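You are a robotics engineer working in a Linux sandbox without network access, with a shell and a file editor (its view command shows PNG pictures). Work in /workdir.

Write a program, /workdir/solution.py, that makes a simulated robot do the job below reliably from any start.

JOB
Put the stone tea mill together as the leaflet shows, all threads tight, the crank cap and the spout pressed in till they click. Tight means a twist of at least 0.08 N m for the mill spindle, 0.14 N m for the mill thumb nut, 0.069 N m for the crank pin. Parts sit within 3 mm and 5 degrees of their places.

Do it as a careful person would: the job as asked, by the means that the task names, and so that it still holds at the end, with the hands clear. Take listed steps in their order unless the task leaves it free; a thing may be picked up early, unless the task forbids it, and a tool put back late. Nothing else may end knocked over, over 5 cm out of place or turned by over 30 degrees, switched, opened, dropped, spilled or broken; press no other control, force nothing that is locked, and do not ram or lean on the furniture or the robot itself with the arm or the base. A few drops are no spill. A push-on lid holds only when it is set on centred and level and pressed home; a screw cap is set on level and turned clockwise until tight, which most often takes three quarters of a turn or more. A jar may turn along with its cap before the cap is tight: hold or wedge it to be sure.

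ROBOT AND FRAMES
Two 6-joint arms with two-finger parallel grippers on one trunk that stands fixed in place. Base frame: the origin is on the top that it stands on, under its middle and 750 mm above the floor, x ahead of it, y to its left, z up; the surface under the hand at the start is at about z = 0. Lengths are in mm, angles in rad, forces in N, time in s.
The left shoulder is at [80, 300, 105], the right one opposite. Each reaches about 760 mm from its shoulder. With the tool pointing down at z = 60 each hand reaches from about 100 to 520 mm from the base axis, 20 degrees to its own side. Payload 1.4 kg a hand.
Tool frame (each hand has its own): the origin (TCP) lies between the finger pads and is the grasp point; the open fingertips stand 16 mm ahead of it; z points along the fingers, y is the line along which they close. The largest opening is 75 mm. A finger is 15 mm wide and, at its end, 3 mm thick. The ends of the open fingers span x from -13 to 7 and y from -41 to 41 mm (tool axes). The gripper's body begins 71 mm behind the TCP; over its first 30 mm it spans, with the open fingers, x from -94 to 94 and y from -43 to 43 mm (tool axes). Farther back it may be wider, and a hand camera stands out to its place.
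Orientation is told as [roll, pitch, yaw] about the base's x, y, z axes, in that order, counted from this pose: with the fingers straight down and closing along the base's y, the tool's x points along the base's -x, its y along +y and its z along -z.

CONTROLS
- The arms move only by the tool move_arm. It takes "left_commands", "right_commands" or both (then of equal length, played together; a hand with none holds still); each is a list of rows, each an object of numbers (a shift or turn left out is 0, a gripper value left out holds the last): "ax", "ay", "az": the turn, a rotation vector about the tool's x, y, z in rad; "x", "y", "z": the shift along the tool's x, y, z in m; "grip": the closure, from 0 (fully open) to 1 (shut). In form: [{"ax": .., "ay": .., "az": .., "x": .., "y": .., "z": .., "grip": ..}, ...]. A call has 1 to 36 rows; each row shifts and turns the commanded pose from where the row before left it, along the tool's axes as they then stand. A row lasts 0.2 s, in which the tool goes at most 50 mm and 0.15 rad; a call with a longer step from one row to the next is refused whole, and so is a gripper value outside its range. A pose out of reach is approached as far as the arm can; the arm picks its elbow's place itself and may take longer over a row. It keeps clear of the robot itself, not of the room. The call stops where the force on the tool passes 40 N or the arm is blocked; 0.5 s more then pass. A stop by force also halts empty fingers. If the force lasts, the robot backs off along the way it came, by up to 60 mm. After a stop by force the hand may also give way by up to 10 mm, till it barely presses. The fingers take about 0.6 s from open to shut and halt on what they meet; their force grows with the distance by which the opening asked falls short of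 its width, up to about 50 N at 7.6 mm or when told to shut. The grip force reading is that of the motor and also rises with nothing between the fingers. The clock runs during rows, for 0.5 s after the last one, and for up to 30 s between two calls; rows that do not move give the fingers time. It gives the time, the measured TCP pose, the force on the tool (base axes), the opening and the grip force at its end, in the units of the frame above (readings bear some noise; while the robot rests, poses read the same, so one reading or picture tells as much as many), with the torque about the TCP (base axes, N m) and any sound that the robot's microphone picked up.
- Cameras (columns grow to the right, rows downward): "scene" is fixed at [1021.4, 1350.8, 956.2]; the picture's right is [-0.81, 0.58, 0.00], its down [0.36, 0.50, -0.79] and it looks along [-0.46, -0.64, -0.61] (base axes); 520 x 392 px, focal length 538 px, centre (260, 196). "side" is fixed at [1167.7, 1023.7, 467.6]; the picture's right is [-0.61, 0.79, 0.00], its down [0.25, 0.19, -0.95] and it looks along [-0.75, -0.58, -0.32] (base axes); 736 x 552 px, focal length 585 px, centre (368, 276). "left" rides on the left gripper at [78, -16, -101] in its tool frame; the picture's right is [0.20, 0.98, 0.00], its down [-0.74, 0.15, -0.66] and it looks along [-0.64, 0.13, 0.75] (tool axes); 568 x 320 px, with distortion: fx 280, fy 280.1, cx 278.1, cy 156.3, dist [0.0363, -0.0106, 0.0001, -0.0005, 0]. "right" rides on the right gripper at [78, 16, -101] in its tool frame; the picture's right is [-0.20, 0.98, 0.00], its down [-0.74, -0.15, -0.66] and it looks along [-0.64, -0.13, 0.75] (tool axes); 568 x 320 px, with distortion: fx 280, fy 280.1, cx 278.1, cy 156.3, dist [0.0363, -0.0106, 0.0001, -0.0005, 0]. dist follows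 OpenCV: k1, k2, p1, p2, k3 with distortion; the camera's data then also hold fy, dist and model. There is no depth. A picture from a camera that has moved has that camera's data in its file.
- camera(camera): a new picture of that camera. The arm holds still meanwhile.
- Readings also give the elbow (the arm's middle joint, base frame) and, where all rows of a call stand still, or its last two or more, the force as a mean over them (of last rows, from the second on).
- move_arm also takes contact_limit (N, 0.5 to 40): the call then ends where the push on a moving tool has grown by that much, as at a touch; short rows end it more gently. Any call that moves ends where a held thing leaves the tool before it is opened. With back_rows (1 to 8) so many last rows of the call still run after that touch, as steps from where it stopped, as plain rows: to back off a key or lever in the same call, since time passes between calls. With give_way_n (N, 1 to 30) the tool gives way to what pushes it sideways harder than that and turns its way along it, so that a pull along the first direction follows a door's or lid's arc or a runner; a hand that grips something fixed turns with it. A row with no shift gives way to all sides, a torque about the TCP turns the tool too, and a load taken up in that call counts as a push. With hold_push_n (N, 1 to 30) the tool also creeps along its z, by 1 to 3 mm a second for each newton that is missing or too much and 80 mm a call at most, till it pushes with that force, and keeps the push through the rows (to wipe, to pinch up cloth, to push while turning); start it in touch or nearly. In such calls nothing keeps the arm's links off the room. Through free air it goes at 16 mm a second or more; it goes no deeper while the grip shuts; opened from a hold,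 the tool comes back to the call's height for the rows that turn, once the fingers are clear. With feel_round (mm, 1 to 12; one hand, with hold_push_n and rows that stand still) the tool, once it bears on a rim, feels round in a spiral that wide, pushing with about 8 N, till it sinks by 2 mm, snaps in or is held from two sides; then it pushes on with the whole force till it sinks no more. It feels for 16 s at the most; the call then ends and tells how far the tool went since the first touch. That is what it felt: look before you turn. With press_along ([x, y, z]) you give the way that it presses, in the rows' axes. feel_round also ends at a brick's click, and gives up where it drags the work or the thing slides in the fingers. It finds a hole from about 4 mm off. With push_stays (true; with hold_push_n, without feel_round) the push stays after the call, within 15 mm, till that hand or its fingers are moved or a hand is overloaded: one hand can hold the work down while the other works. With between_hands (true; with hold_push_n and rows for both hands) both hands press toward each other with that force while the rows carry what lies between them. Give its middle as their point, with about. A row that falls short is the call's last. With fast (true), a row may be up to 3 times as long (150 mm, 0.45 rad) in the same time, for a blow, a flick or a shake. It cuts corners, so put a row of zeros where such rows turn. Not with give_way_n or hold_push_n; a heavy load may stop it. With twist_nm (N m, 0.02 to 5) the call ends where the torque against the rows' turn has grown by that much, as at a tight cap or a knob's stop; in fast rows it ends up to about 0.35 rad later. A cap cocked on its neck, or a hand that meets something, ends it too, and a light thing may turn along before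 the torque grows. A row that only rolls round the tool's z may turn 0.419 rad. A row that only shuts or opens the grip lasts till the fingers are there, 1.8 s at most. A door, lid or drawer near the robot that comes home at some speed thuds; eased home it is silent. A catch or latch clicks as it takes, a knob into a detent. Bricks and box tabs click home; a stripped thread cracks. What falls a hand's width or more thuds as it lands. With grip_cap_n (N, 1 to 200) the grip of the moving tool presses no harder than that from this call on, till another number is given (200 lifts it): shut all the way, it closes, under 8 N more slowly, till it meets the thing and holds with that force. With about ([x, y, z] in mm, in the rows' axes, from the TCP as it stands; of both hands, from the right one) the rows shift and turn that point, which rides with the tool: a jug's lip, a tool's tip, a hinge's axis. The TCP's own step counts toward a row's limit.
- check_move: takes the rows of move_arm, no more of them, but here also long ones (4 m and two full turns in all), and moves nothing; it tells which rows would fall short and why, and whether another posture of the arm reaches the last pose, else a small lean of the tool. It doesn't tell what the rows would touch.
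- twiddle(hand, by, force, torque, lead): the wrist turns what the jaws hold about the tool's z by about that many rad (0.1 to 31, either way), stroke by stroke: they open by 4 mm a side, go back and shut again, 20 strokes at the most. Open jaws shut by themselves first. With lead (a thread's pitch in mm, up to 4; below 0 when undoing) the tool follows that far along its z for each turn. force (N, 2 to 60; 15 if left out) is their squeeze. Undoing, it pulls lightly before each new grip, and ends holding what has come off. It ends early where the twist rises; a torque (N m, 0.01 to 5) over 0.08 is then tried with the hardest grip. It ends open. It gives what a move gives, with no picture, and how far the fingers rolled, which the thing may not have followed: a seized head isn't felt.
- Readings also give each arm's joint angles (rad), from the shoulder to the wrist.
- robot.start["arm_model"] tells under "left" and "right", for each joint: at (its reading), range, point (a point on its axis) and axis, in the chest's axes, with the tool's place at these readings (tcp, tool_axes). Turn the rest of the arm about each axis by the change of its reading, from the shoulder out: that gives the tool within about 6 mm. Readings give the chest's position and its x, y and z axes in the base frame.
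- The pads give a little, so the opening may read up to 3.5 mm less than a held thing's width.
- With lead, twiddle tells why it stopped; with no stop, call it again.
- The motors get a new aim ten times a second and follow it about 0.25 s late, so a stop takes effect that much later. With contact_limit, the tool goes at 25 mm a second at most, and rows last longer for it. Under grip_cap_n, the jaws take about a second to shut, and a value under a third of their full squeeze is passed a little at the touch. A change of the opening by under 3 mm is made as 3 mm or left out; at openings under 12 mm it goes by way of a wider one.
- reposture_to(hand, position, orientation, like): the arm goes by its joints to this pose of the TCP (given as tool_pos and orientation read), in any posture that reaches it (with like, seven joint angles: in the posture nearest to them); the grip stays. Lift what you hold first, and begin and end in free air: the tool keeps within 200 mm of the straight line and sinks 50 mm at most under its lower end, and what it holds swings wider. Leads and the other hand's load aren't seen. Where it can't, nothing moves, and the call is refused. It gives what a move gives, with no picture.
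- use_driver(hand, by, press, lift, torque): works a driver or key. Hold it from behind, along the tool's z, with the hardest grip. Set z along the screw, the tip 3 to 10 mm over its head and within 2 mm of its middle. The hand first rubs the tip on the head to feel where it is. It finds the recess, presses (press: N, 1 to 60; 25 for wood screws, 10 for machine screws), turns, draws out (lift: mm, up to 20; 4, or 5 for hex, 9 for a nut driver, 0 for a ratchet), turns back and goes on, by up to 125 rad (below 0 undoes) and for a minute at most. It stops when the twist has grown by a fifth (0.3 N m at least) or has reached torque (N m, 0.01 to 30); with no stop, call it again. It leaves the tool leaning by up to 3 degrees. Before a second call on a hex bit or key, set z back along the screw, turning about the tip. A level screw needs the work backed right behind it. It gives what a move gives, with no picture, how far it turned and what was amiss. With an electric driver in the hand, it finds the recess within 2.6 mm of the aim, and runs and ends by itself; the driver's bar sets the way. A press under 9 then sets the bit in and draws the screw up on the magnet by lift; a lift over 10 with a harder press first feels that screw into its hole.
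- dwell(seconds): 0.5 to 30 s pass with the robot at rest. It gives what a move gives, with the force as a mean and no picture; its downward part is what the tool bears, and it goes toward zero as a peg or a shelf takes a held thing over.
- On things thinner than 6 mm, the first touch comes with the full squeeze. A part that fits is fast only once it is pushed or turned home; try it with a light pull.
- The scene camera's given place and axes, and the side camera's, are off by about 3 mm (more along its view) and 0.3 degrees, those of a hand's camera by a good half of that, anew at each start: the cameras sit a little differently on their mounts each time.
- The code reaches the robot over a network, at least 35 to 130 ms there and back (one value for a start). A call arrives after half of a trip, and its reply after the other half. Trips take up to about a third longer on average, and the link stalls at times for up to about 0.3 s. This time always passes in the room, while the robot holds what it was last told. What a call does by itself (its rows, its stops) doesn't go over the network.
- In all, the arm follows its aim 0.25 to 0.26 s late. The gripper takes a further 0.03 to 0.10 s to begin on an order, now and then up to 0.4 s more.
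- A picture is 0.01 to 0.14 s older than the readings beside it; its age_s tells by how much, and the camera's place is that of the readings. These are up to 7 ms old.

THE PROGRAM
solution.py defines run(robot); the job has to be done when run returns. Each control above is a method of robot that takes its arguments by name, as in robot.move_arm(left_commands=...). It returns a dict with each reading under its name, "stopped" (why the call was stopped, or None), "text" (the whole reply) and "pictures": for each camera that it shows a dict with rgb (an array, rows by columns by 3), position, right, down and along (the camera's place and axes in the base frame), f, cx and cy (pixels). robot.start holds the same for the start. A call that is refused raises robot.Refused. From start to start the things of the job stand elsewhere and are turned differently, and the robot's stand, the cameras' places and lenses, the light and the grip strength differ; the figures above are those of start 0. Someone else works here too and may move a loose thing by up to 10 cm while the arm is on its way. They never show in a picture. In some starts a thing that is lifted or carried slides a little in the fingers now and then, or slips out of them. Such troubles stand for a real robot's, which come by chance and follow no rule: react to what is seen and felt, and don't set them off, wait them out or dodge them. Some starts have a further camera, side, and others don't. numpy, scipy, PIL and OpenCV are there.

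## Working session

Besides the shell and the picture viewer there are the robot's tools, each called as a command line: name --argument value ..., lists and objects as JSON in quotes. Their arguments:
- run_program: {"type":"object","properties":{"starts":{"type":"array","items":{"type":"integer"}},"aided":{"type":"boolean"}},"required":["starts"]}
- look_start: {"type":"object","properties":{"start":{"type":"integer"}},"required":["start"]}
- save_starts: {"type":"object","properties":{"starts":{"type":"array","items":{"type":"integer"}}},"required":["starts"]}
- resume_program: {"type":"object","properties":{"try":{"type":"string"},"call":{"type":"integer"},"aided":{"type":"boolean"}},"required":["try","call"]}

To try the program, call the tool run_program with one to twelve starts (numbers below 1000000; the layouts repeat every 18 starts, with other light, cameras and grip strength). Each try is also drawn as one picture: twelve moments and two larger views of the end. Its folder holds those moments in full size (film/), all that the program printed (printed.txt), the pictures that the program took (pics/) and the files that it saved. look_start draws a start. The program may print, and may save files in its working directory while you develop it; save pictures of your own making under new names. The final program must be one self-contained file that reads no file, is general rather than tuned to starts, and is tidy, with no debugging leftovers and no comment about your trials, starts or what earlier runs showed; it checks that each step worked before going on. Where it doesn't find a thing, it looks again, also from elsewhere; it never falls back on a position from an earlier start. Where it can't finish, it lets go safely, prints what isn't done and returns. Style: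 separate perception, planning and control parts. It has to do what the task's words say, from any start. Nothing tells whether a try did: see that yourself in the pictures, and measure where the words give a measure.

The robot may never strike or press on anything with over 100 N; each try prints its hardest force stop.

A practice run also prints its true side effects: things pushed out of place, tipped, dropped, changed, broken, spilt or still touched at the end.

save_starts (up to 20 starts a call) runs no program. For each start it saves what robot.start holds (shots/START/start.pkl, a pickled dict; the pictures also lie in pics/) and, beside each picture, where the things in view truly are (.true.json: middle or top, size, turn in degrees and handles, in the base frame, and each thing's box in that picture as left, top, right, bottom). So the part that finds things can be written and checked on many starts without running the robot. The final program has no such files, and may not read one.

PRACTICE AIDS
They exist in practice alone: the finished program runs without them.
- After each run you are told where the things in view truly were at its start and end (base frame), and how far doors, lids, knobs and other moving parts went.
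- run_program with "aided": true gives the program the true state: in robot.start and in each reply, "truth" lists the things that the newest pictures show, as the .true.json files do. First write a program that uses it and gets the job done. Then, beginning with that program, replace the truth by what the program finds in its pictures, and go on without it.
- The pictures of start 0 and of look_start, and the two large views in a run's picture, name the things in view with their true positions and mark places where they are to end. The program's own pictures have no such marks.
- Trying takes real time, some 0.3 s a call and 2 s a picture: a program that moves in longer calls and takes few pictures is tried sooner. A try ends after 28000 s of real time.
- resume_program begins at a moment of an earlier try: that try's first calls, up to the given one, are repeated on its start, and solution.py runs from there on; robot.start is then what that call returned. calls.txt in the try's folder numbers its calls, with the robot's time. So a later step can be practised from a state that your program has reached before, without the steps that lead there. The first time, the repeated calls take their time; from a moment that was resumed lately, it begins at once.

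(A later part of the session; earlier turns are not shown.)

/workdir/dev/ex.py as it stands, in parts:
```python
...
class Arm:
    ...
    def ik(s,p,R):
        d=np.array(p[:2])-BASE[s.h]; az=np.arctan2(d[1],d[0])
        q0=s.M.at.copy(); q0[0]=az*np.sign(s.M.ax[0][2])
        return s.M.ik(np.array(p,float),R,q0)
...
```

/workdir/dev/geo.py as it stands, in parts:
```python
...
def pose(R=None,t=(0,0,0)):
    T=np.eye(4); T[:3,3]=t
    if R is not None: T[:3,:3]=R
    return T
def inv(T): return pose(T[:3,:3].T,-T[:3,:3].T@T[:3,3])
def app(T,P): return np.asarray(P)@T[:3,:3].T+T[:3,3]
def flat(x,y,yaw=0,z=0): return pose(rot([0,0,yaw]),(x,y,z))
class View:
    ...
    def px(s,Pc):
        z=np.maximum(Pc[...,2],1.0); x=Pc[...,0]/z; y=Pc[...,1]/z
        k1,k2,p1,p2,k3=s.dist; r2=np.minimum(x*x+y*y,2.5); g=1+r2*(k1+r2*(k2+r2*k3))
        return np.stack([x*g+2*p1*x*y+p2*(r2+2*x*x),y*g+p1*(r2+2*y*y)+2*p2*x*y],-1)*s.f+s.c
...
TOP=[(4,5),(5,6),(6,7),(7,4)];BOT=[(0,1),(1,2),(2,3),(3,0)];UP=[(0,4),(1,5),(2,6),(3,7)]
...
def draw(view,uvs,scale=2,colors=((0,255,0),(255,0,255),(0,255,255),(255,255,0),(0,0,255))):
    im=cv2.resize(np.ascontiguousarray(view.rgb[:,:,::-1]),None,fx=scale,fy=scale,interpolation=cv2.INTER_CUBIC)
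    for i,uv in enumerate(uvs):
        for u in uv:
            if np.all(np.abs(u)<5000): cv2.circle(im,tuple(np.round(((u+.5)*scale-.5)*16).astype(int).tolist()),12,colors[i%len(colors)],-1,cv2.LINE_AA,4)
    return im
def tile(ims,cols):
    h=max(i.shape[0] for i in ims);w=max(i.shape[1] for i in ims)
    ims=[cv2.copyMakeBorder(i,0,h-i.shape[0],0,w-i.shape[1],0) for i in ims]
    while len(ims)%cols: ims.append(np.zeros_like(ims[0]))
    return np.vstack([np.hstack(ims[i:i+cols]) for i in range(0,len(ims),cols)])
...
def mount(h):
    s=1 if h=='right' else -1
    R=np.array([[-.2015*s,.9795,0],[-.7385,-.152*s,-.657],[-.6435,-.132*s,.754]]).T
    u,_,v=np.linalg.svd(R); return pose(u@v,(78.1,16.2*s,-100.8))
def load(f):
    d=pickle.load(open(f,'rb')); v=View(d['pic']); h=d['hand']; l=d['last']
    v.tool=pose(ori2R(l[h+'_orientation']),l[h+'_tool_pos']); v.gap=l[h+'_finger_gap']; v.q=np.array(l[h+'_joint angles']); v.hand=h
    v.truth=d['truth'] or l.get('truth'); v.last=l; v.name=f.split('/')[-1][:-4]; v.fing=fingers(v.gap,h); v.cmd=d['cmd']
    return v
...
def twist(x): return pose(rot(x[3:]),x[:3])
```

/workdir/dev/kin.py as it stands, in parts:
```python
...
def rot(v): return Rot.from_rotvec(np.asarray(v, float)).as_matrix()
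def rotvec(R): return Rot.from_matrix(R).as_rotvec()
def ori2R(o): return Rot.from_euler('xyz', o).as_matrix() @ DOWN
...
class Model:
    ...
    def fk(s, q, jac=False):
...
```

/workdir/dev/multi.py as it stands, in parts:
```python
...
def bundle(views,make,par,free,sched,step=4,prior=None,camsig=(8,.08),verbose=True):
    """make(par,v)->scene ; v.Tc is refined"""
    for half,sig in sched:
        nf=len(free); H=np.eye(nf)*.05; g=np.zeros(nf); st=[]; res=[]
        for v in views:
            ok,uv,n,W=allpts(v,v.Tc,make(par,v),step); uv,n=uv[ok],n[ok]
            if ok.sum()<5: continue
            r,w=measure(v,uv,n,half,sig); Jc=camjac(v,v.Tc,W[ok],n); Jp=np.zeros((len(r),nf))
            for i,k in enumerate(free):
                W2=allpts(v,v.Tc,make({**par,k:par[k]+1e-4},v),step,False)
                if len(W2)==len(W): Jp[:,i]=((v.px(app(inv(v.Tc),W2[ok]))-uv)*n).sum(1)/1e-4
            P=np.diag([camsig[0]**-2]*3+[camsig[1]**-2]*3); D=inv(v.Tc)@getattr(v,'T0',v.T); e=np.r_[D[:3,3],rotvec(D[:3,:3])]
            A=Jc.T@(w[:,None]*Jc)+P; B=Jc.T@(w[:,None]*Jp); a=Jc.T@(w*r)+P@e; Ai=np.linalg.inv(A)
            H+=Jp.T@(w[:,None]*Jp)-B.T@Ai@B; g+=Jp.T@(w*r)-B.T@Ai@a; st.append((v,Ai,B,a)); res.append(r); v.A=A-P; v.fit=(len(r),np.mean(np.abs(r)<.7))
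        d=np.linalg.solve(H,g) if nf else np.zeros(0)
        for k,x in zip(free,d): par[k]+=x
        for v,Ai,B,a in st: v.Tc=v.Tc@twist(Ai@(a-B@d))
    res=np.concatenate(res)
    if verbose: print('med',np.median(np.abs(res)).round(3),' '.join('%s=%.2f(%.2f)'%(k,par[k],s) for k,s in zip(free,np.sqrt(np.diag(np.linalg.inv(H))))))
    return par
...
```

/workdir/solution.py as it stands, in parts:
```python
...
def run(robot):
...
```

View /workdir/tmp/a.png

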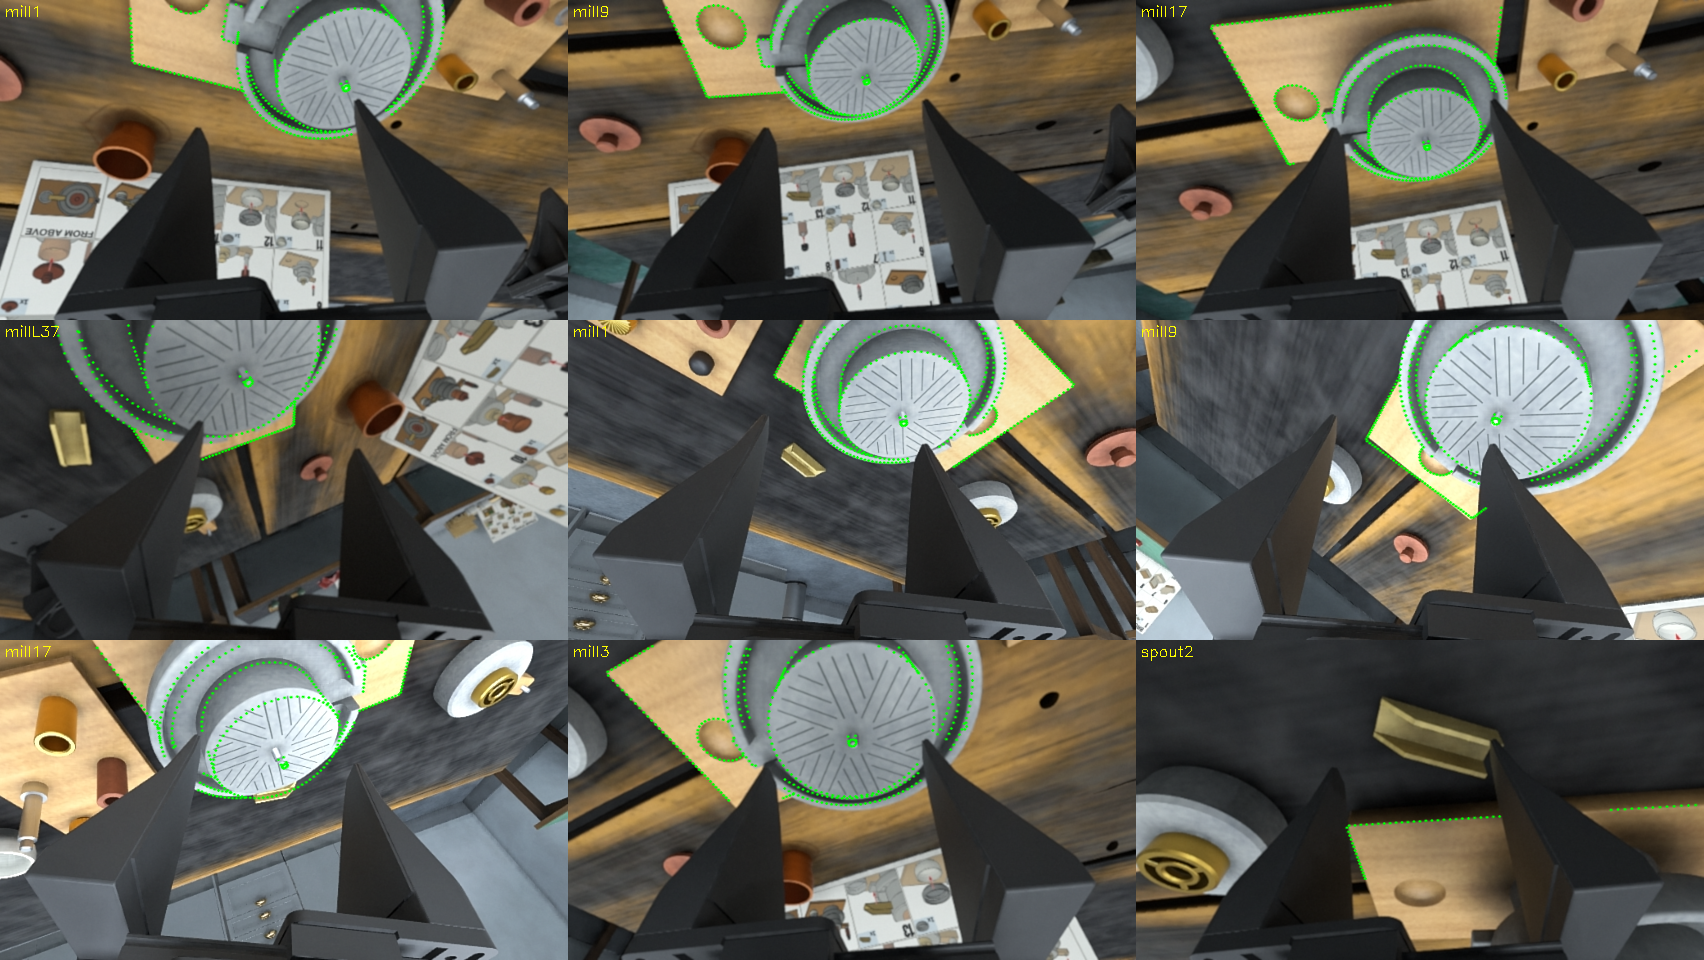

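```bash
cd /workdir; cat > dev/geo2.py <<'EOF'
"""edge model with predicted colours"""
import numpy as np, cv2, pickle
from scipy.spatial import ConvexHull
from geo import pose,inv,app,flat,View,draw,tile,mount,twist,TOP,BOT,UP
from kin import *
STONE=(165,172,178);WOOD=(225,180,120);BRASS=(215,170,55);STEEL=(200,203,210);TABLE=(75,68,58);BLACK=(30,30,33)
COPPER=(205,105,50);CLAY=(175,105,90);ROSE=(150,80,70);CHINA=(205,208,200);BAMBOO=(200,185,105)
class Lathe:
    def __init__(s,col,prof,rings=None,sides=None,at=(0,0),gap=0,tint=None):
        s.p=np.array(prof,float); s.at=np.r_[at,0.]; s.gap=gap
        s.rings=[i for i in range(len(prof)) if prof[i][0]>0] if rings is None else rings
        s.sides=[i for i in range(len(prof)-1) if prof[i+1][1]>prof[i][1]+1e-2] if sides is None else sides
        d=np.diff(s.p,axis=0); up=-d[:,0]/np.linalg.norm(d,axis=1)
        shade=np.where(d[:,1]<-1e-2,.3,.55); s.col=(shade+(1-shade)*np.maximum(up,0))[:,None]*np.array(col,float)
        for i,c in (tint or {}).items(): s.col[i]=c
    def edges(s,eye,step):
        out=[]; e=eye-s.at
        for i in s.rings:
            r,z=s.p[i]; n=max(12,int(2*np.pi*r/step)); a=(np.arange(n)+.5)*2*np.pi/n-np.pi
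            a=a[np.abs(a)>=s.gap]
            out.append((np.c_[r*np.cos(a),r*np.sin(a),np.full(len(a),z)]+s.at,np.c_[-np.sin(a),np.cos(a),0*a]))
        rho=np.hypot(e[0],e[1]); phi=np.arctan2(e[1],e[0])
        for i in s.sides:
            (r0,z0),(r1,z1)=s.p[i],s.p[i+1]
            c=(r0-(r1-r0)/(z1-z0)*(z0-e[2]))/max(rho,1e-6)
            if abs(c)>=.98: continue
            n=max(1,int(np.hypot(z1-z0,r1-r0)/step+.37)); t=(np.arange(n)+.5)/n
            for a in (phi+np.arccos(c),phi-np.arccos(c)):
                A=np.array([r0*np.cos(a),r0*np.sin(a),z0]);B=np.array([r1*np.cos(a),r1*np.sin(a),z1])
                out.append((A+t[:,None]*(B-A)+s.at,np.tile((B-A)/np.linalg.norm(B-A),(n,1))))
        return out
    def hit(s,eye,d):
        e=eye-s.at; dz=np.where(np.abs(d[:,2])<1e-9,1e-9,d[:,2]); T=np.full((len(s.p)-1,len(d)),np.inf)
        dd=d[:,0]**2+d[:,1]**2; ed=e[0]*d[:,0]+e[1]*d[:,1]; ee=e[0]**2+e[1]**2
        for i,((r0,z0),(r1,z1)) in enumerate(zip(s.p,s.p[1:])):
            if abs(z1-z0)<1e-2:
                t=(z0-e[2])/dz; r2=ee+t*(2*ed+t*dd)
                T[i]=np.where((t>0)&(r2>=min(r0,r1)**2)&(r2<=max(r0,r1)**2),t,np.inf); continue
            k=(r1-r0)/(z1-z0); re=r0+k*(e[2]-z0)
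            a=dd-(k*dz)**2; b=ed-re*k*dz
            a=np.where(np.abs(a)<1e-9,1e-9,a); D=b*b-a*(ee-re**2); q=np.sqrt(np.maximum(D,0))
            for t in ((-b-q)/a,(-b+q)/a):
                z=e[2]+t*dz
                T[i]=np.where((D>0)&(t>0)&(z>=min(z0,z1))&(z<=max(z0,z1)),np.minimum(T[i],t),T[i])
        return T.min(0),s.col[T.argmin(0)]
class Hull:
    def __init__(s,col,pts,lines=()):
        s.v=np.array(pts,float); s.eq=np.unique(np.round(ConvexHull(s.v).equations,6),axis=0); s.lines=lines
        s.col=(.55+.45*np.maximum(s.eq[:,2],0))[:,None]*np.array(col,float)
    def edges(s,eye,step):
        out=[]
        for i,j in s.lines:
            A,B=s.v[i],s.v[j]; L=np.linalg.norm(B-A); n=max(1,int(L/step+.37)); t=(np.arange(n)+.5)/n
            out.append((A+t[:,None]*(B-A),np.tile((B-A)/L,(n,1))))
        return out
    def hit(s,eye,d):
        den=d@s.eq[:,:3].T; num=-(s.eq[:,:3]@eye+s.eq[:,3]); den=np.where(np.abs(den)<1e-9,1e-9,den)
        t=num/den; tin=np.where(den<0,t,-np.inf); t0=tin.max(1); t1=np.where(den>0,t,np.inf).min(1)
        return np.where((t0<t1)&(t0>0),t0,np.inf),s.col[tin.argmax(1)]
def box(col,x0,x1,y0,y1,z0,z1,lines=TOP+BOT):
    return Hull(col,[(x,y,z) for z in (z0,z1) for x,y in ((x0,y0),(x1,y0),(x1,y1),(x0,y1))],lines)
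def fingers(gap,m=2.0):
    out=[]
    for s in (1,-1):
        def ring(x0,x1,t,z): return [(x,s*(gap/2+y),z) for x in (x0-m,x1+m) for y in (-m,t+m)]
        out+=[Hull(BLACK,ring(-6,6,3,16+m)+ring(-7,8,8,-12)),Hull(BLACK,ring(-7,8,8,-12)+ring(-7,10,27,-60)+ring(-7,10,27,-80))]
    return out+[box(BLACK,-20,22,-70,70,-90,-63)]
def cast(scene,eye,D):
    best=np.full(len(D),np.inf); col=np.tile(np.array(TABLE,float),(len(D),1)); who=np.full(len(D),-1)
    for k,(body,T) in enumerate(scene):
        e=app(inv(T),eye); d=D@T[:3,:3]
        for part in body:
            t,c=part.hit(e,d); m=t<best; best[m]=t[m]; col[m]=c[m]; who[m]=k
    return best,col,who
def edges(scene,eye,step):
    W=[];Tn=[];K=[]
    for k,(body,T) in enumerate(scene):
        e=app(inv(T),eye)
        for part in body:
            for P,t in part.edges(e,step): W.append(app(T,P));Tn.append(t@T[:3,:3].T);K.append(np.full(len(P),k))
    return np.vstack(W),np.vstack(Tn),np.concatenate(K)
def sample(v,Tc,scene,step):
    eye=Tc[:3,3]; W,Tn,K=edges(scene,eye,step); Ti=inv(Tc); Pc=app(Ti,W); uv=v.px(Pc)
    ok=(Pc[:,2]>20)&(uv[:,0]>3)&(uv[:,0]<v.w-4)&(uv[:,1]>3)&(uv[:,1]<v.h-4); i=np.flatnonzero(ok)
    D=W[i]-eye; side=np.cross(D,Tn[i]); L=np.linalg.norm(D,axis=1); side*=(1.2*L/v.f[0]/(np.linalg.norm(side,axis=1)+1e-9))[:,None]
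    full=scene+([(v.fing,Tc@inv(mount(v.hand)))] if hasattr(v,'fing') else [])
    t,col,who=cast(full,eye,np.vstack([D,D+side,D-side])); n=len(i)
    dc=np.sqrt(col[n:2*n])-np.sqrt(col[2*n:]); con=np.linalg.norm(dc,axis=1)
    good=(t[:n]>1-2/L)&(who[n:2*n]!=len(scene))&(who[2*n:]!=len(scene))&(con>1.0)
    tv=v.px(app(Ti,W[i]+.5*Tn[i]))-uv[i]; nr=np.c_[-tv[:,1],tv[:,0]]/(np.linalg.norm(tv,axis=1)[:,None]+1e-9)
    nr*=np.sign(((v.px(app(Ti,W[i]+side))-uv[i])*nr).sum(1))[:,None]
    unknown=(who[n:2*n]<0)|(who[2*n:]<0)
    return dict(i=i[good],W=W[i][good],uv=uv[i][good],n=nr[good],dc=(dc/(con[:,None]+1e-9))[good],k=K[i][good],N=len(W),unk=unknown[good])
def response(G,S):
    """G: (n,m,3) colour steps"""
    a=np.einsum('nmc,nc->nm',G,S['dc']); g=np.linalg.norm(G,axis=2)
    return np.where(a>0,.5*(a+g),.25*g*S['unk'][:,None])
def measure(v,S,half,sig):
    s=np.arange(-half-1,half+1.01,.5); uv,nrm=S['uv'],S['n']; tan=np.c_[-nrm[:,1],nrm[:,0]]; acc=0
    for a in (-1.2,0,1.2):
        m=((uv+a*tan)[:,None]+s[None,:,None]*nrm[:,None]).astype(np.float32)
        acc=acc+cv2.remap(v.img,m[...,0],m[...,1],cv2.INTER_LINEAR,borderMode=cv2.BORDER_REPLICATE)/3
    g=response(acc[:,2:]-acc[:,:-2],S); s=s[1:-1]
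    m=g[:,1:-1]; val=np.where((m>g[:,:-2])&(m>=g[:,2:]),m,0)
    den=g[:,:-2]-2*m+g[:,2:]; off=s[1:-1]+.25*(g[:,:-2]-g[:,2:])/np.where(den<-1e-6,den,-1e9)
    sc=np.tanh(val/25)/(1+(off/(2*sig))**2)*(val>3); j=sc.argmax(1); i=np.arange(len(j))
    r=off[i,j]; w=np.tanh(val[i,j]/15)*(val[i,j]>3)/(1+(r/sig)**2)
    return r,w
def camjac(v,Tc,W,n):
    Pc=app(inv(Tc),W); u0=v.px(Pc); J=[]
    for i in range(6):
        e=np.zeros(6);e[i]=1e-4
        J.append(((v.px(app(inv(twist(e)),Pc))-u0)*n).sum(1)/1e-4)
    return np.array(J).T
def shift_search(v,S,rad):
    gx=cv2.Sobel(v.img,cv2.CV_32F,1,0)/8;gy=cv2.Sobel(v.img,cv2.CV_32F,0,1)/8
    A=np.zeros((2*rad+1,)*2)
    gx=cv2.copyMakeBorder(gx,rad,rad,rad,rad,0);gy=cv2.copyMakeBorder(gy,rad,rad,rad,rad,0)
    for (x,y),(a,b),dc in zip(np.round(S['uv']).astype(int),S['n'],S['dc']):
        X=gx[y:y+2*rad+1,x:x+2*rad+1]@dc;Y=gy[y:y+2*rad+1,x:x+2*rad+1]@dc
        A+=np.tanh(np.maximum(a*X+b*Y-np.abs(b*X-a*Y),0)/8)
    A=cv2.GaussianBlur(A,(0,0),1.5); y,x=np.unravel_index(A.argmax(),A.shape)
    return np.array([x-rad,y-rad],float)
def coarse(v,scene,rad=30):
    S=sample(v,v.Tc,scene,6)
    if len(S['i'])<5: return
    d=shift_search(v,S,rad)/v.f; v.Tc=v.Tc@pose(rot([d[1],-d[0],0]))
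def bundle(views,make,par,free,sched,step=4,camsig=(8,.08),verbose=True,damp=.05):
    for half,sig in sched:
        nf=len(free); H=np.eye(nf)*damp; g=np.zeros(nf); st=[]; res=[]
        for v in views:
            S=sample(v,v.Tc,make(par,v),step); v.fit=(0,0)
            if len(S['i'])<5: continue
            r,w=measure(v,S,half,sig); Jc=camjac(v,v.Tc,S['W'],S['n']); Jp=np.zeros((len(r),nf))
            for i,k in enumerate(free):
                W2=edges(make({**par,k:par[k]+1e-4},v),v.Tc[:3,3],step)[0]
                if len(W2)==S['N']: Jp[:,i]=((v.px(app(inv(v.Tc),W2[S['i']]))-S['uv'])*S['n']).sum(1)/1e-4
            P=np.diag([camsig[0]**-2]*3+[camsig[1]**-2]*3); D=inv(v.Tc)@getattr(v,'T0',v.T); e=np.r_[D[:3,3],rotvec(D[:3,:3])]
            A=Jc.T@(w[:,None]*Jc)+P; B=Jc.T@(w[:,None]*Jp); a=Jc.T@(w*r)+P@e; Ai=np.linalg.inv(A)
            H+=Jp.T@(w[:,None]*Jp)-B.T@Ai@B; g+=Jp.T@(w*r)-B.T@Ai@a; st.append((v,Ai,B,a)); res.append(r[w>0]); v.A=A-P; v.fit=(len(r),float(np.mean((np.abs(r)<.7)&(w>0))))
        d=np.linalg.solve(H,g) if nf else np.zeros(0)
        for k,x in zip(free,d): par[k]+=x
        for v,Ai,B,a in st: v.Tc=v.Tc@twist(Ai@(a-B@d))
    if verbose: print('med',np.median(np.abs(np.concatenate(res))).round(3),' '.join('%s=%.2f(%.2f)'%(k,par[k],s) for k,s in zip(free,np.sqrt(np.diag(np.linalg.inv(H))))))
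    return par
def show(v,scene,scale=1.5,step=4,crop=None):
    S=sample(v,v.Tc,scene,step); im=draw(v,[S['uv']],scale)
    if crop is not None:
        c=(v.px(app(inv(v.Tc),np.array(crop[0],float)))*scale).astype(int); w,h=crop[1],crop[2]
        x=int(np.clip(c[0]-w//2,0,im.shape[1]-w));y=int(np.clip(c[1]-h//2,0,im.shape[0]-h)); im=im[y:y+h,x:x+w].copy()
    cv2.putText(im,v.name,(4,16),0,.5,(0,255,255),1); return im
def load(f):
    d=pickle.load(open(f,'rb')); v=View(d['pic']); h=d['hand']; l=d['last']
    v.tool=pose(ori2R(l[h+'_orientation']),l[h+'_tool_pos']); v.gap=l[h+'_finger_gap']; v.q=np.array(l[h+'_joint angles']); v.hand=h
    v.truth=d['truth'] or l.get('truth'); v.last=l; v.name=f.split('/')[-1][:-4]; v.fing=fingers(v.gap); v.cmd=d['cmd']; v.run=f.split('/')[-2]
    return v
def views_of(*patterns):
    import glob
    from sheet import nat
    V=[load(f) for p in patterns for f in sorted(glob.glob(p),key=nat)]; W={}
    for v in V:
        for t in v.truth: W.setdefault(v.run,{}).setdefault(t['name'],t)
    for v in V: v.world=W[v.run]; v.Tc=v.T.copy()
    return V
def truthT(v,name):
    b=v.world[name]; return flat(*b['centre'][:2],np.radians(b['yaw']))
EOF
cat > dev/millmodel.py <<'EOF'
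from geo2 import *
MILL=dict(by=82,bh=12,pr=52,z1=54,R=78,Ri=70,zr=75,zf=60,r=48,zt=100,sr=2.5,st=110,dx=124,dr=21.3,tx=88,ty=13,tz=58,tz0=50,off=40,Rf=70)
def mill(p):
    return [box(WOOD,p['off']-125,p['off']+125,-p['by'],p['by'],0,p['bh'],TOP),
      Lathe(STONE,[(p['pr'],p['bh']),(p['pr'],p['z1']-6),(p['R'],p['z1']),(p['R'],p['zr']),(p['Ri'],p['zr']),(p['Rf'],p['zf']),(p['r'],p['zf'])],rings=[0,2,3,4,5,6],sides=[0,2],gap=.3,tint={5:(130,135,140)}),
      Lathe(STONE,[(p['r'],p['zf']),(p['r'],p['zt']),(0,p['zt'])],rings=[1],sides=[0]),
      Lathe(STEEL,[(p['sr'],p['zt']),(p['sr'],p['st']),(0,p['st'])],rings=[1],sides=[0],tint={1:(225,228,235)}),
      Lathe((175,135,85),[(p['dr'],p['bh']+.05),(0,p['bh']+.05)],at=(p['dx'],0)),
      box(STONE,p['R'],p['tx'],-p['ty'],p['ty'],p['tz0'],p['tz'],[(4,5),(5,6),(6,7)])]
def millT(v,p): return truthT(v,'mill base')@flat(-p['off'],0)
EOF
cat > tmp/t1.py <<'EOF'
import sys; sys.path.insert(0,'dev')
from millmodel import *
import time
V=views_of('runs/005_start1/mill*.pkl','runs/005_start5/mill*.pkl','runs/004_start1/mill*.pkl')
p=dict(MILL); make=lambda p,v:[(mill(p),millT(v,p))]
t=time.time()
free=['R','Ri','zr','zf','r','zt','dx','dr','off','Rf']
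for rep in range(2):
  for v in V: v.Tc=v.T.copy(); coarse(v,make(p,v))
  bundle(V,make,p,[],[(12,5),(10,4),(10,3),(8,2),(8,2)])
  bundle(V,make,p,free,[(8,2),(6,2),(5,1.5),(4,1)])
G=[v for v in V if v.fit[1]>.6]
bundle(G,make,p,free+['pr','tx','ty','tz','sr','st','z1','by'],[(5,1.5),(4,1),(4,1),(3,.7),(3,.5)])
print(time.time()-t,[round(v.fit[1],2) for v in V])
pickle.dump((p,[v.Tc for v in V]),open('tmp/mill1.pkl','wb'))
cv2.imwrite('tmp/a.png',tile([show(v,make(p,v),1) for v in V[1:70:8]][:6],3))
EOF
python3 tmp/t1.py
```

```text
med 0.565 
med 0.204 R=77.12(0.04) Ri=69.76(0.04) zr=75.97(0.07) zf=64.72(0.09) r=47.37(0.03) zt=96.69(0.07) dx=124.32(0.09) dr=21.35(0.05) off=40.30(0.07) Rf=67.08(0.04)
med 0.203 
med 0.195 R=77.18(0.04) Ri=69.82(0.04) zr=75.65(0.07) zf=64.49(0.09) r=47.44(0.03) zt=96.30(0.08) dx=124.28(0.09) dr=21.34(0.05) off=40.24(0.07) Rf=67.06(0.04)
med 0.128 R=77.54(0.06) Ri=70.12(0.05) zr=74.18(0.09) zf=62.89(0.11) r=47.75(0.04) zt=94.60(0.10) dx=124.17(0.09) dr=21.29(0.05) off=40.08(0.08) Rf=67.39(0.06) pr=52.00(4.47) tx=87.77(0.10) ty=13.63(0.13) tz=57.90(0.19) sr=1.89(0.03) st=105.08(0.12) z1=57.12(0.34) by=82.00(0.05)
46.68843698501587 [0.87, 0.93, 0.93, 0.9, 0.87, 0.99, 0.9, 0.87, 0.88, 0.96, 0.92, 0.9, 0.9, 0.94, 0.88, 0.92, 0.93, 0.93, 0.92, 0.9, 0.97, 0.89, 0.94, 0.93, 0.93, 0.9, 0.99, 0.86, 0.89, 0.91, 0.9, 0.94, 0.91, 0.93, 0.92, 0.94, 0.93, 0.88, 0.97, 0.96, 0.9, 0.92, 0.88, 0.9, 0.9, 0.92, 0.93, 0.92, 0.89, 0.87, 0.93, 0.94, 0.92, 0.9, 0.94, 0.87, 0.87, 0.91, 0.92, 0.91, 0.89, 0.98, 0.87]
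```

View /workdir/tmp/a.png

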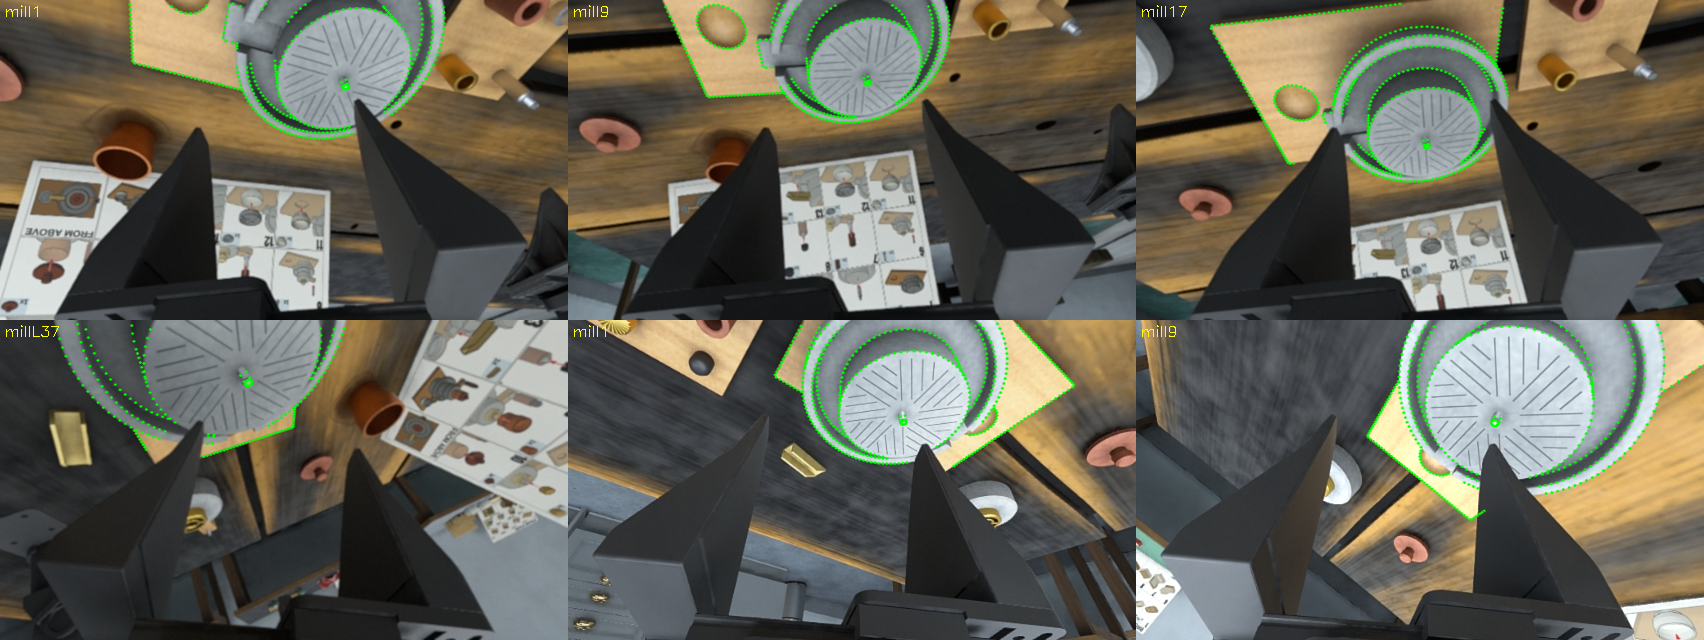

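```bash
cd /workdir; cat > tmp/t1.py <<'EOF'
import sys; sys.path.insert(0,'dev')
from millmodel import *
V=views_of('runs/005_start1/mill*.pkl','runs/005_start5/mill*.pkl','runs/004_start1/mill*.pkl')
p,T=pickle.load(open('tmp/mill1.pkl','rb')); make=lambda p,v:[(mill(p),millT(v,p))]
for k in ('bh','z1','zr','zf','zt','st','tz','tz0'): p[k]+=4
for v,t in zip(V,T): v.Tc=pose(None,(0,0,4))@t
free=['R','Ri','zr','zf','r','zt','dx','dr','off','Rf','tx','ty','tz','sr','st','z1','by']
bundle(V,make,p,free,[(3,.7),(3,.5),(3,.5),(3,.4),(3,.4)],camsig=(30,.2))
pickle.dump((p,[(v.Tc,v.A) for v in V]),open('tmp/mill2.pkl','wb'))
np.set_printoptions(linewidth=200,suppress=True,precision=2)
for v in V:
    Tt=v.Tc@inv(mount(v.hand)); Tr=v.T@inv(mount(v.hand))
    d=Tr[:2,3]-[60,300 if v.hand=='left' else -300]; Rz=rot([0,0,-np.arctan2(d[1],d[0])])
    C=np.linalg.inv(v.A+1e-6*np.eye(6))*.3**2
    print(v.run[-6:],v.hand[0],'q',v.q[[0,1,3,4,5,6]],'dp',np.round(Rz@(Tt[:3,3]-Tr[:3,3]),1),'dr',np.degrees(Rz@rotvec(Tt[:3,:3]@Tr[:3,:3].T)),'sd',np.degrees(np.sqrt(np.diag(C)[3:])).max().round(2))
EOF
python3 tmp/t1.py
```

```text
med 0.12 R=77.53(0.06) Ri=70.11(0.05) zr=78.16(0.09) zf=66.80(0.11) r=47.74(0.04) zt=98.57(0.10) dx=124.13(0.09) dr=21.28(0.05) off=40.02(0.08) Rf=67.43(0.06) tx=87.71(0.11) ty=13.62(0.13) tz=61.90(0.20) sr=1.85(0.03) st=109.02(0.12) z1=61.14(0.35) by=81.97(0.06)
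start1 r q [0.73 0.14 1.58 1.   1.54 0.  ] dp [-6.8 -5.  -7.4] dr [ 1.05  3.29 -1.36] sd 0.07
start1 r q [0.68 0.29 1.22 1.48 1.56 0.18] dp [-5.4 -3.5 -4. ] dr [ 0.9   2.97 -1.78] sd 0.04
start1 r q [0.91 0.28 1.22 1.45 1.57 0.  ] dp [-7.8 -5.5 -5.8] dr [ 0.7   3.18 -2.07] sd 0.05
start1 r q [0.85 0.34 1.28 1.29 1.7  0.79] dp [-6.8 -6.6 -6.3] dr [ 1.13  2.8  -1.79] sd 0.03
start1 r q [ 0.76 -0.02  1.72  0.95  1.58  0.01] dp [-6.5 -4.6 -8.3] dr [ 1.11  3.24 -1.31] sd 0.07
start1 r q [ 0.51 -0.04  1.57  1.12  1.51  0.86] dp [-4.2 -4.  -7.1] dr [ 1.72  2.67 -1.13] sd 0.08
start1 r q [0.83 0.28 1.35 1.09 1.66 0.01] dp [-6.9 -6.7 -8.2] dr [ 1.12  3.11 -1.31] sd 171.14
start1 r q [ 0.83  0.06  1.66  1.04  1.59 -0.28] dp [-7.7 -6.2 -8. ] dr [ 0.72  3.18 -1.78] sd 0.05
start1 r q [ 0.68 -0.04  1.66  1.04  1.58 -0.01] dp [-5.9 -4.  -7.7] dr [ 1.1   3.11 -1.23] sd 0.08
start1 r q [0.82 0.1  1.35 1.4  1.64 0.6 ] dp [-6.4 -5.8 -6.6] dr [ 1.25  2.85 -1.85] sd 0.04
start1 r q [0.7  0.31 1.27 1.26 1.58 0.01] dp [-6.  -4.4 -6.2] dr [ 0.92  3.14 -1.5 ] sd 0.08
start1 r q [ 0.9   0.09  1.44  1.29  1.61 -1.15] dp [-8.5 -6.9 -9.1] dr [ 0.4   2.9  -2.06] sd 0.15
start1 r q [0.89 0.27 1.36 1.3  1.74 0.03] dp [-7.3 -5.7 -6.3] dr [ 0.65  2.93 -1.73] sd 0.05
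start1 r q [0.62 0.23 1.48 1.25 1.55 1.06] dp [-5.2 -5.6 -5.2] dr [ 1.35  2.63 -1.66] sd 0.04
start1 r q [ 0.89 -0.    1.72  0.98  1.57  0.  ] dp [-7.9 -6.3 -8.5] dr [ 1.02  3.22 -1.56] sd 0.06
start1 r q [ 0.94  0.14  1.36  1.26  1.71 -0.89] dp [-8.3 -7.3 -9.7] dr [ 0.42  2.81 -0.83] sd 107.39
start1 r q [ 0.92  0.23  1.41  1.3   1.57 -0.01] dp [-8.1 -6.1 -5.9] dr [ 0.74  3.06 -1.75] sd 0.05
start1 r q [0.86 0.2  1.35 1.43 1.55 0.76] dp [-6.8 -5.1 -5.5] dr [ 1.08  2.99 -1.81] sd 0.03
start1 r q [ 0.73  0.29  1.35  1.16  1.49 -0.01] dp [-6.9 -4.9 -6.9] dr [ 1.13  3.41 -1.44] sd 0.08
start1 r q [0.71 0.11 1.59 1.14 1.53 0.73] dp [-6.  -5.1 -6.3] dr [ 1.38  2.91 -1.61] sd 0.03
start1 r q [0.89 0.34 1.06 1.32 1.57 0.  ] dp [-8.6 -5.7 -7.8] dr [ 1.02  2.98 -1.44] sd 152.15
start1 r q [0.81 0.07 1.65 0.99 1.61 0.29] dp [-6.8 -5.  -8. ] dr [ 1.29  3.16 -1.28] sd 0.04
start1 l q [0.94 0.5  1.04 1.31 1.75 0.01] dp [ 1.4 -7.9 -3.4] dr [-0.1  -0.87  0.7 ] sd 0.04
start1 l q [ 1.15  0.16  1.59  0.89  1.63 -0.99] dp [ 0.6 -7.9 -4. ] dr [ 0.26 -0.63  0.57] sd 0.05
start1 l q [ 0.97  0.37  1.11  1.28  1.57 -0.01] dp [ 2.  -9.6 -2.8] dr [ 0.16 -0.7   0.31] sd 0.04
start1 l q [ 1.06  0.26  1.47  0.94  1.74 -0.86] dp [ 0.  -6.4 -3.9] dr [ 0.06 -0.56  0.54] sd 0.05
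start1 l q [ 0.87  0.56  0.76  1.46  1.58 -0.01] dp [ 1.7 -9.8 -2.6] dr [ 0.19 -0.94  0.29] sd 0.07
start1 l q [ 0.93  0.1   1.62  1.04  1.61 -1.04] dp [-0.9 -6.2 -1.9] dr [ 0.1  -0.75  0.69] sd 0.03
start1 l q [ 0.99  0.12  1.48  1.04  1.75 -0.02] dp [ 1.  -8.2 -2.5] dr [-0.2  -0.72  0.41] sd 0.04
start1 l q [0.77 0.1  1.45 1.14 1.55 0.32] dp [ 1.4 -8.8 -0.7] dr [ 0.01 -1.03  0.4 ] sd 0.05
start1 l q [0.94 0.43 1.15 1.25 1.57 0.01] dp [ 1.7 -7.3 -3.2] dr [ 0.04 -0.68  0.76] sd 0.03
start1 l q [0.88 0.56 0.88 1.38 1.58 0.49] dp [ 2.5 -8.2 -2.3] dr [-0.16 -0.79  0.51] sd 0.05
start5 l q [-0.69 -0.07  1.81  0.98  1.61  0.01] dp [ 2.4 -0.4 -1.2] dr [-2.01  0.91  0.73] sd 0.03
start5 l q [-0.64  0.06  1.5   1.42  1.58 -0.19] dp [ 2.5  0.2 -1. ] dr [-1.68  0.75  1.14] sd 0.03
start5 l q [-0.91  0.06  1.49  1.41  1.57 -0.01] dp [ 2.9 -0.9 -1.8] dr [-1.9   0.94  0.63] sd 0.04
start5 l q [-0.85  0.25  1.32  1.5   1.57  0.54] dp [ 2.7  0.2 -1.4] dr [-1.71  0.62  1.01] sd 0.05
start5 l q [-0.85  0.19  1.49  1.25  1.57  0.  ] dp [ 2.7 -1.9 -1.9] dr [-1.85  1.09  0.87] sd 0.03
start5 l q [-0.66 -0.24  1.92  0.97  1.6  -0.31] dp [ 1.8 -0.8 -1.7] dr [-1.97  1.05  0.67] sd 0.05
start5 l q [-0.82  0.24  1.17  1.47  1.61  0.  ] dp [ 2.2 -1.8 -1.1] dr [-1.88  0.82  0.56] sd 0.05
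start5 l q [-0.79  0.33  1.11  1.45  1.58  0.07] dp [ 2.5  0.7 -1.3] dr [-1.85  0.92  0.91] sd 0.05
start5 l q [-0.57 -0.16  1.64  1.18  1.57  0.01] dp [ 1.7  0.5 -1. ] dr [-1.93  0.81  0.69] sd 0.04
start5 l q [-0.95 -0.02  1.75  1.01  1.43  1.04] dp [ 1.7  0.1 -1.3] dr [-2.06  0.71  0.46] sd 0.03
start5 l q [-0.77 -0.15  1.86  1.04  1.56  0.  ] dp [ 3.1 -0.4 -1.1] dr [-2.06  0.95  0.61] sd 0.03
start5 l q [-0.44 -0.33  1.94  1.05  1.66 -1.04] dp [ 0.5 -0.9 -3.1] dr [-1.84  0.96  0.65] sd 0.11
start5 l q [-0.92 -0.07  1.51  1.41  1.47 -0.04] dp [ 2.4 -1.8 -0.8] dr [-1.68  0.89  0.48] sd 0.04
start5 l q [-0.68  0.09  1.53  1.21  1.56  0.12] dp [ 2.1  0.4 -0.7] dr [-1.93  0.82  0.87] sd 0.03
start5 l q [-0.73 -0.01  1.5   1.32  1.57  0.  ] dp [ 2.6 -1.4 -1.9] dr [-1.92  1.04  0.68] sd 0.04
start5 l q [-1.03 -0.01  1.72  1.25  1.37  0.93] dp [ 2.6 -0.1 -0.5] dr [-1.97  0.72  0.73] sd 0.03
start5 l q [-0.7   0.1   1.6   1.25  1.57  0.01] dp [ 2.6 -0.1 -0.7] dr [-1.74  0.82  1.08] sd 0.03
start5 l q [-0.7  -0.29  2.    0.99  1.64 -1.06] dp [ 0.9 -3.8 -3.2] dr [-1.83  1.19  0.58] sd 0.05
start5 l q [-0.73  0.07  1.42  1.49  1.7   0.05] dp [ 2.6 -1.6 -1.3] dr [-1.82  0.8   0.69] sd 0.03
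start5 l q [-0.89 -0.07  1.56  1.26  1.52  0.87] dp [ 1.9  0.2 -1.2] dr [-1.75  0.72  0.44] sd 0.04
start5 l q [-0.9   0.01  1.64  1.27  1.57  0.01] dp [ 3.2 -2.1 -1.3] dr [-1.98  0.89  0.66] sd 0.04
start5 l q [-0.81 -0.01  1.59  1.41  1.65 -0.72] dp [ 1.8 -2.7 -3.1] dr [-1.71  1.14  1.23] sd 0.03
start1 r q [0.79 0.17 1.32 1.38 1.57 0.  ] dp [-6.7 -4.9 -6. ] dr [ 0.84  3.18 -1.95] sd 0.06
start1 r q [0.8  0.34 1.27 1.39 1.57 0.  ] dp [-7.1 -6.3 -4.6] dr [ 0.62  3.08 -2.14] sd 0.03
start1 r q [ 0.91  0.44  1.2   1.45  1.57 -0.95] dp [-8.9 -8.2 -5.5] dr [-0.04  2.9  -1.97] sd 0.21
start1 r q [0.72 0.45 1.19 1.45 1.57 0.94] dp [-5.4 -6.7 -4.2] dr [ 1.11  2.79 -1.96] sd 0.03
start1 r q [ 0.93  0.3   1.42  1.38  1.58 -1.8 ] dp [-10.6  -9.6  -7.1] dr [-0.06  2.66 -2.22] sd 0.03
start1 r q [0.7  0.29 1.42 1.38 1.57 1.79] dp [-6.3 -7.9 -5.4] dr [ 1.13  2.45 -1.93] sd 0.04
start1 r q [0.6  0.29 1.39 1.46 1.57 0.01] dp [-4.9 -3.7 -2.6] dr [ 0.41  2.8  -2.16] sd 0.02
start1 r q [0.46 0.14 1.58 1.43 1.57 1.42] dp [-3.2 -5.3 -3.4] dr [ 1.19  2.21 -1.98] sd 0.06
start1 r q [ 0.74  0.13  1.58  1.43  1.57 -1.42] dp [-8.3 -7.4 -4.6] dr [-0.25  2.44 -2.35] sd 0.04
```

```bash
cd /workdir
cat > tmp/t2.py <<'EOF'
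import sys; sys.path.insert(0,'dev')
from millmodel import *
np.set_printoptions(linewidth=200,suppress=True,precision=2)
V=views_of('runs/005_start1/mill*.pkl','runs/005_start5/mill*.pkl','runs/004_start1/mill*.pkl')
p,T=pickle.load(open('tmp/mill2.pkl','rb'))
for v,(t,A) in zip(V,T): v.Tc=t; v.A=A
allv={r:views_of(f'runs/{r}/*.pkl') for r in set(v.run for v in V)}
J6=[0,1,3,4,5,6]
def feats(v,M):
    Tr=v.T@inv(mount(v.hand)); q=M.ik(Tr[:3,3],Tr[:3,:3],v.q)[0]
    pp,R,J=M.fk(q,True); J=J[:,J6]
    prev=[w for w in allv[v.run] if w.hand==v.hand and w.last['t']<v.last['t']]
    sg=np.sign(v.q-max(prev,key=lambda w:w.last['t']).q)[J6] if prev else np.zeros(6)
    def sk(a): return np.array([[0,-a[2],a[1]],[a[2],0,-a[0]],[-a[1],a[0],0]])
    b=np.array([60,300 if v.hand=='left' else -300,60])
    base=np.block([[np.eye(3),-sk(pp-b)],[np.zeros((3,3)),np.eye(3)]])
    tool=np.block([[R,-sk(pp-v.T[:3,3])@R],[np.zeros((3,3)),R]])
    # gravity lever: horizontal lever of a mass 100 mm behind the tcp
    lever=np.array([J[2,i]+np.cross(J[3:,i],-R[:,2]*130)[2] for i in range(6)])/300
    F=dict(off=(J,[.03]*6),base=(base,[3]*3+[.01]*3),mount=(tool,[2]*3+[.004]*3),sag=(J*lever,[.02]*6),back=(J*sg,[.004]*6),gain=(J*(q-M.at)[J6],[.01]*6))
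    Tt=v.Tc@inv(mount(v.hand)); y=np.r_[Tt[:3,3]-Tr[:3,3],rotvec(Tt[:3,:3]@Tr[:3,:3].T)]
    return F,y
for s,h in ((1,'right'),(5,'left'),(1,'left')):
    M=Model(pickle.load(open(f'shots/{s}/start.pkl','rb')),h)
    G=[v for v in V if v.run.endswith(f'start{s}') and v.hand==h and np.linalg.eigvalsh(v.A)[0]>1e-3]
    D=[feats(v,M) for v in G]; w=np.r_[[1/.3]*3,[1/.001]*3]
    for keys in (['off'],['off','mount'],['off','mount','base'],['off','mount','base','sag'],['off','mount','base','sag','back'],['off','mount','base','sag','back','gain']):
        A=np.vstack([np.hstack([F[k][0] for k in keys])*w[:,None] for F,y in D]); y=np.concatenate([y*w for F,y in D]); sg=np.concatenate([D[0][0][k][1] for k in keys])
        x=np.linalg.solve(A.T@A+np.diag(sg**-2.),A.T@y); r=(y-A@x).reshape(-1,6)/w
        print(s,h,len(G),keys[-1],'rms',r.std(0)[:3],np.degrees(r.std(0)[3:]))
        if keys[-1]=='back':
            for i,k in enumerate(keys): z=x[6*i:6*i+6]; print('     ',k,np.r_[z[:3],np.degrees(z[3:])] if k in('base','mount') else np.degrees(z))
EOF
python3 tmp/t2.py
```

```text
1 right 28 off rms [0.92 1.25 0.58] [0.19 0.29 0.21]
1 right 28 mount rms [0.67 1.02 0.53] [0.13 0.19 0.2 ]
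1 right 28 base rms [0.36 0.4  0.24] [0.09 0.1  0.15]
1 right 28 sag rms [0.35 0.4  0.23] [0.05 0.06 0.14]
1 right 28 back rms [0.26 0.3  0.26] [0.05 0.06 0.1 ]
      off [-0.27 -0.51  0.85  2.16 -1.24  1.84]
      mount [-1.32  0.59  0.09  0.04  0.63  0.01]
      base [10.67 -4.23 -2.84 -0.45 -0.68 -0.03]
      sag [ 0.   -0.33  0.14 -1.57 -2.15 -0.54]
      back [-0.09 -0.   -0.01 -0.01 -0.02 -0.02]
1 right 28 gain rms [0.27 0.27 0.26] [0.05 0.06 0.1 ]
5 left 22 off rms [0.85 0.84 0.87] [0.13 0.13 0.2 ]
5 left 22 mount rms [0.83 0.68 0.67] [0.12 0.11 0.2 ]
5 left 22 base rms [0.47 0.51 0.35] [0.1  0.09 0.17]
5 left 22 sag rms [0.49 0.5  0.33] [0.09 0.07 0.16]
5 left 22 back rms [0.34 0.39 0.24] [0.07 0.07 0.08]
      off [-0.08 -0.08 -0.11  1.01 -1.04  0.98]
      mount [-2.1   0.68 -0.51  0.06  0.16 -0.03]
      base [ 2.64  3.4  -2.8  -0.3  -0.48  0.01]
      sag [ 0.   -0.29  0.2  -0.83 -1.32  0.14]
      back [-0.13 -0.05 -0.01 -0.02 -0.05 -0.06]
5 left 22 gain rms [0.32 0.38 0.23] [0.06 0.07 0.07]
1 left 10 off rms [1.   0.73 1.1 ] [0.23 0.21 0.16]
1 left 10 mount rms [0.82 0.7  1.05] [0.14 0.18 0.15]
1 left 10 base rms [0.45 0.39 0.24] [0.04 0.13 0.11]
1 left 10 sag rms [0.43 0.37 0.25] [0.04 0.12 0.11]
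1 left 10 back rms [0.36 0.32 0.21] [0.05 0.08 0.06]
      off [-0.25  0.22 -0.9  -1.28 -0.81  0.66]
      mount [-0.37 -1.14  0.13  0.14  0.2   0.02]
      base [-5.6   1.29 -0.99  0.55 -1.02  0.03]
      sag [ 0.   -0.32 -1.    0.37 -0.07  1.57]
      back [-0.13 -0.01 -0.04  0.02 -0.06 -0.02]
1 left 10 gain rms [0.33 0.32 0.21] [0.05 0.07 0.05]
```

```bash
cd /workdir
cat > tmp/t1.py <<'EOF'
import sys; sys.path.insert(0,'dev')
from geo2 import *
ims=[]
for f,b in (('004_start1/peg2',(150,0,350,130)),('004_start1/peg5',(150,0,350,170)),('004_start1/peg10',(190,0,568,240)),('005_start5/mill17',(0,40,130,260)),('004_start1/peg9',(180,80,380,300)),('005_start1/mill1',(420,0,568,130))):
    v=load(f'runs/{f}.pkl')
    im=v.rgb[b[1]:b[3],b[0]:b[2],::-1]; k=min(600/im.shape[1],480/im.shape[0])
    ims.append(cv2.resize(im,None,fx=k,fy=k,interpolation=cv2.INTER_CUBIC))
cv2.imwrite('tmp/a.png',tile(ims,3))
EOF
python3 tmp/t1.py
```

```text
(no output)
```

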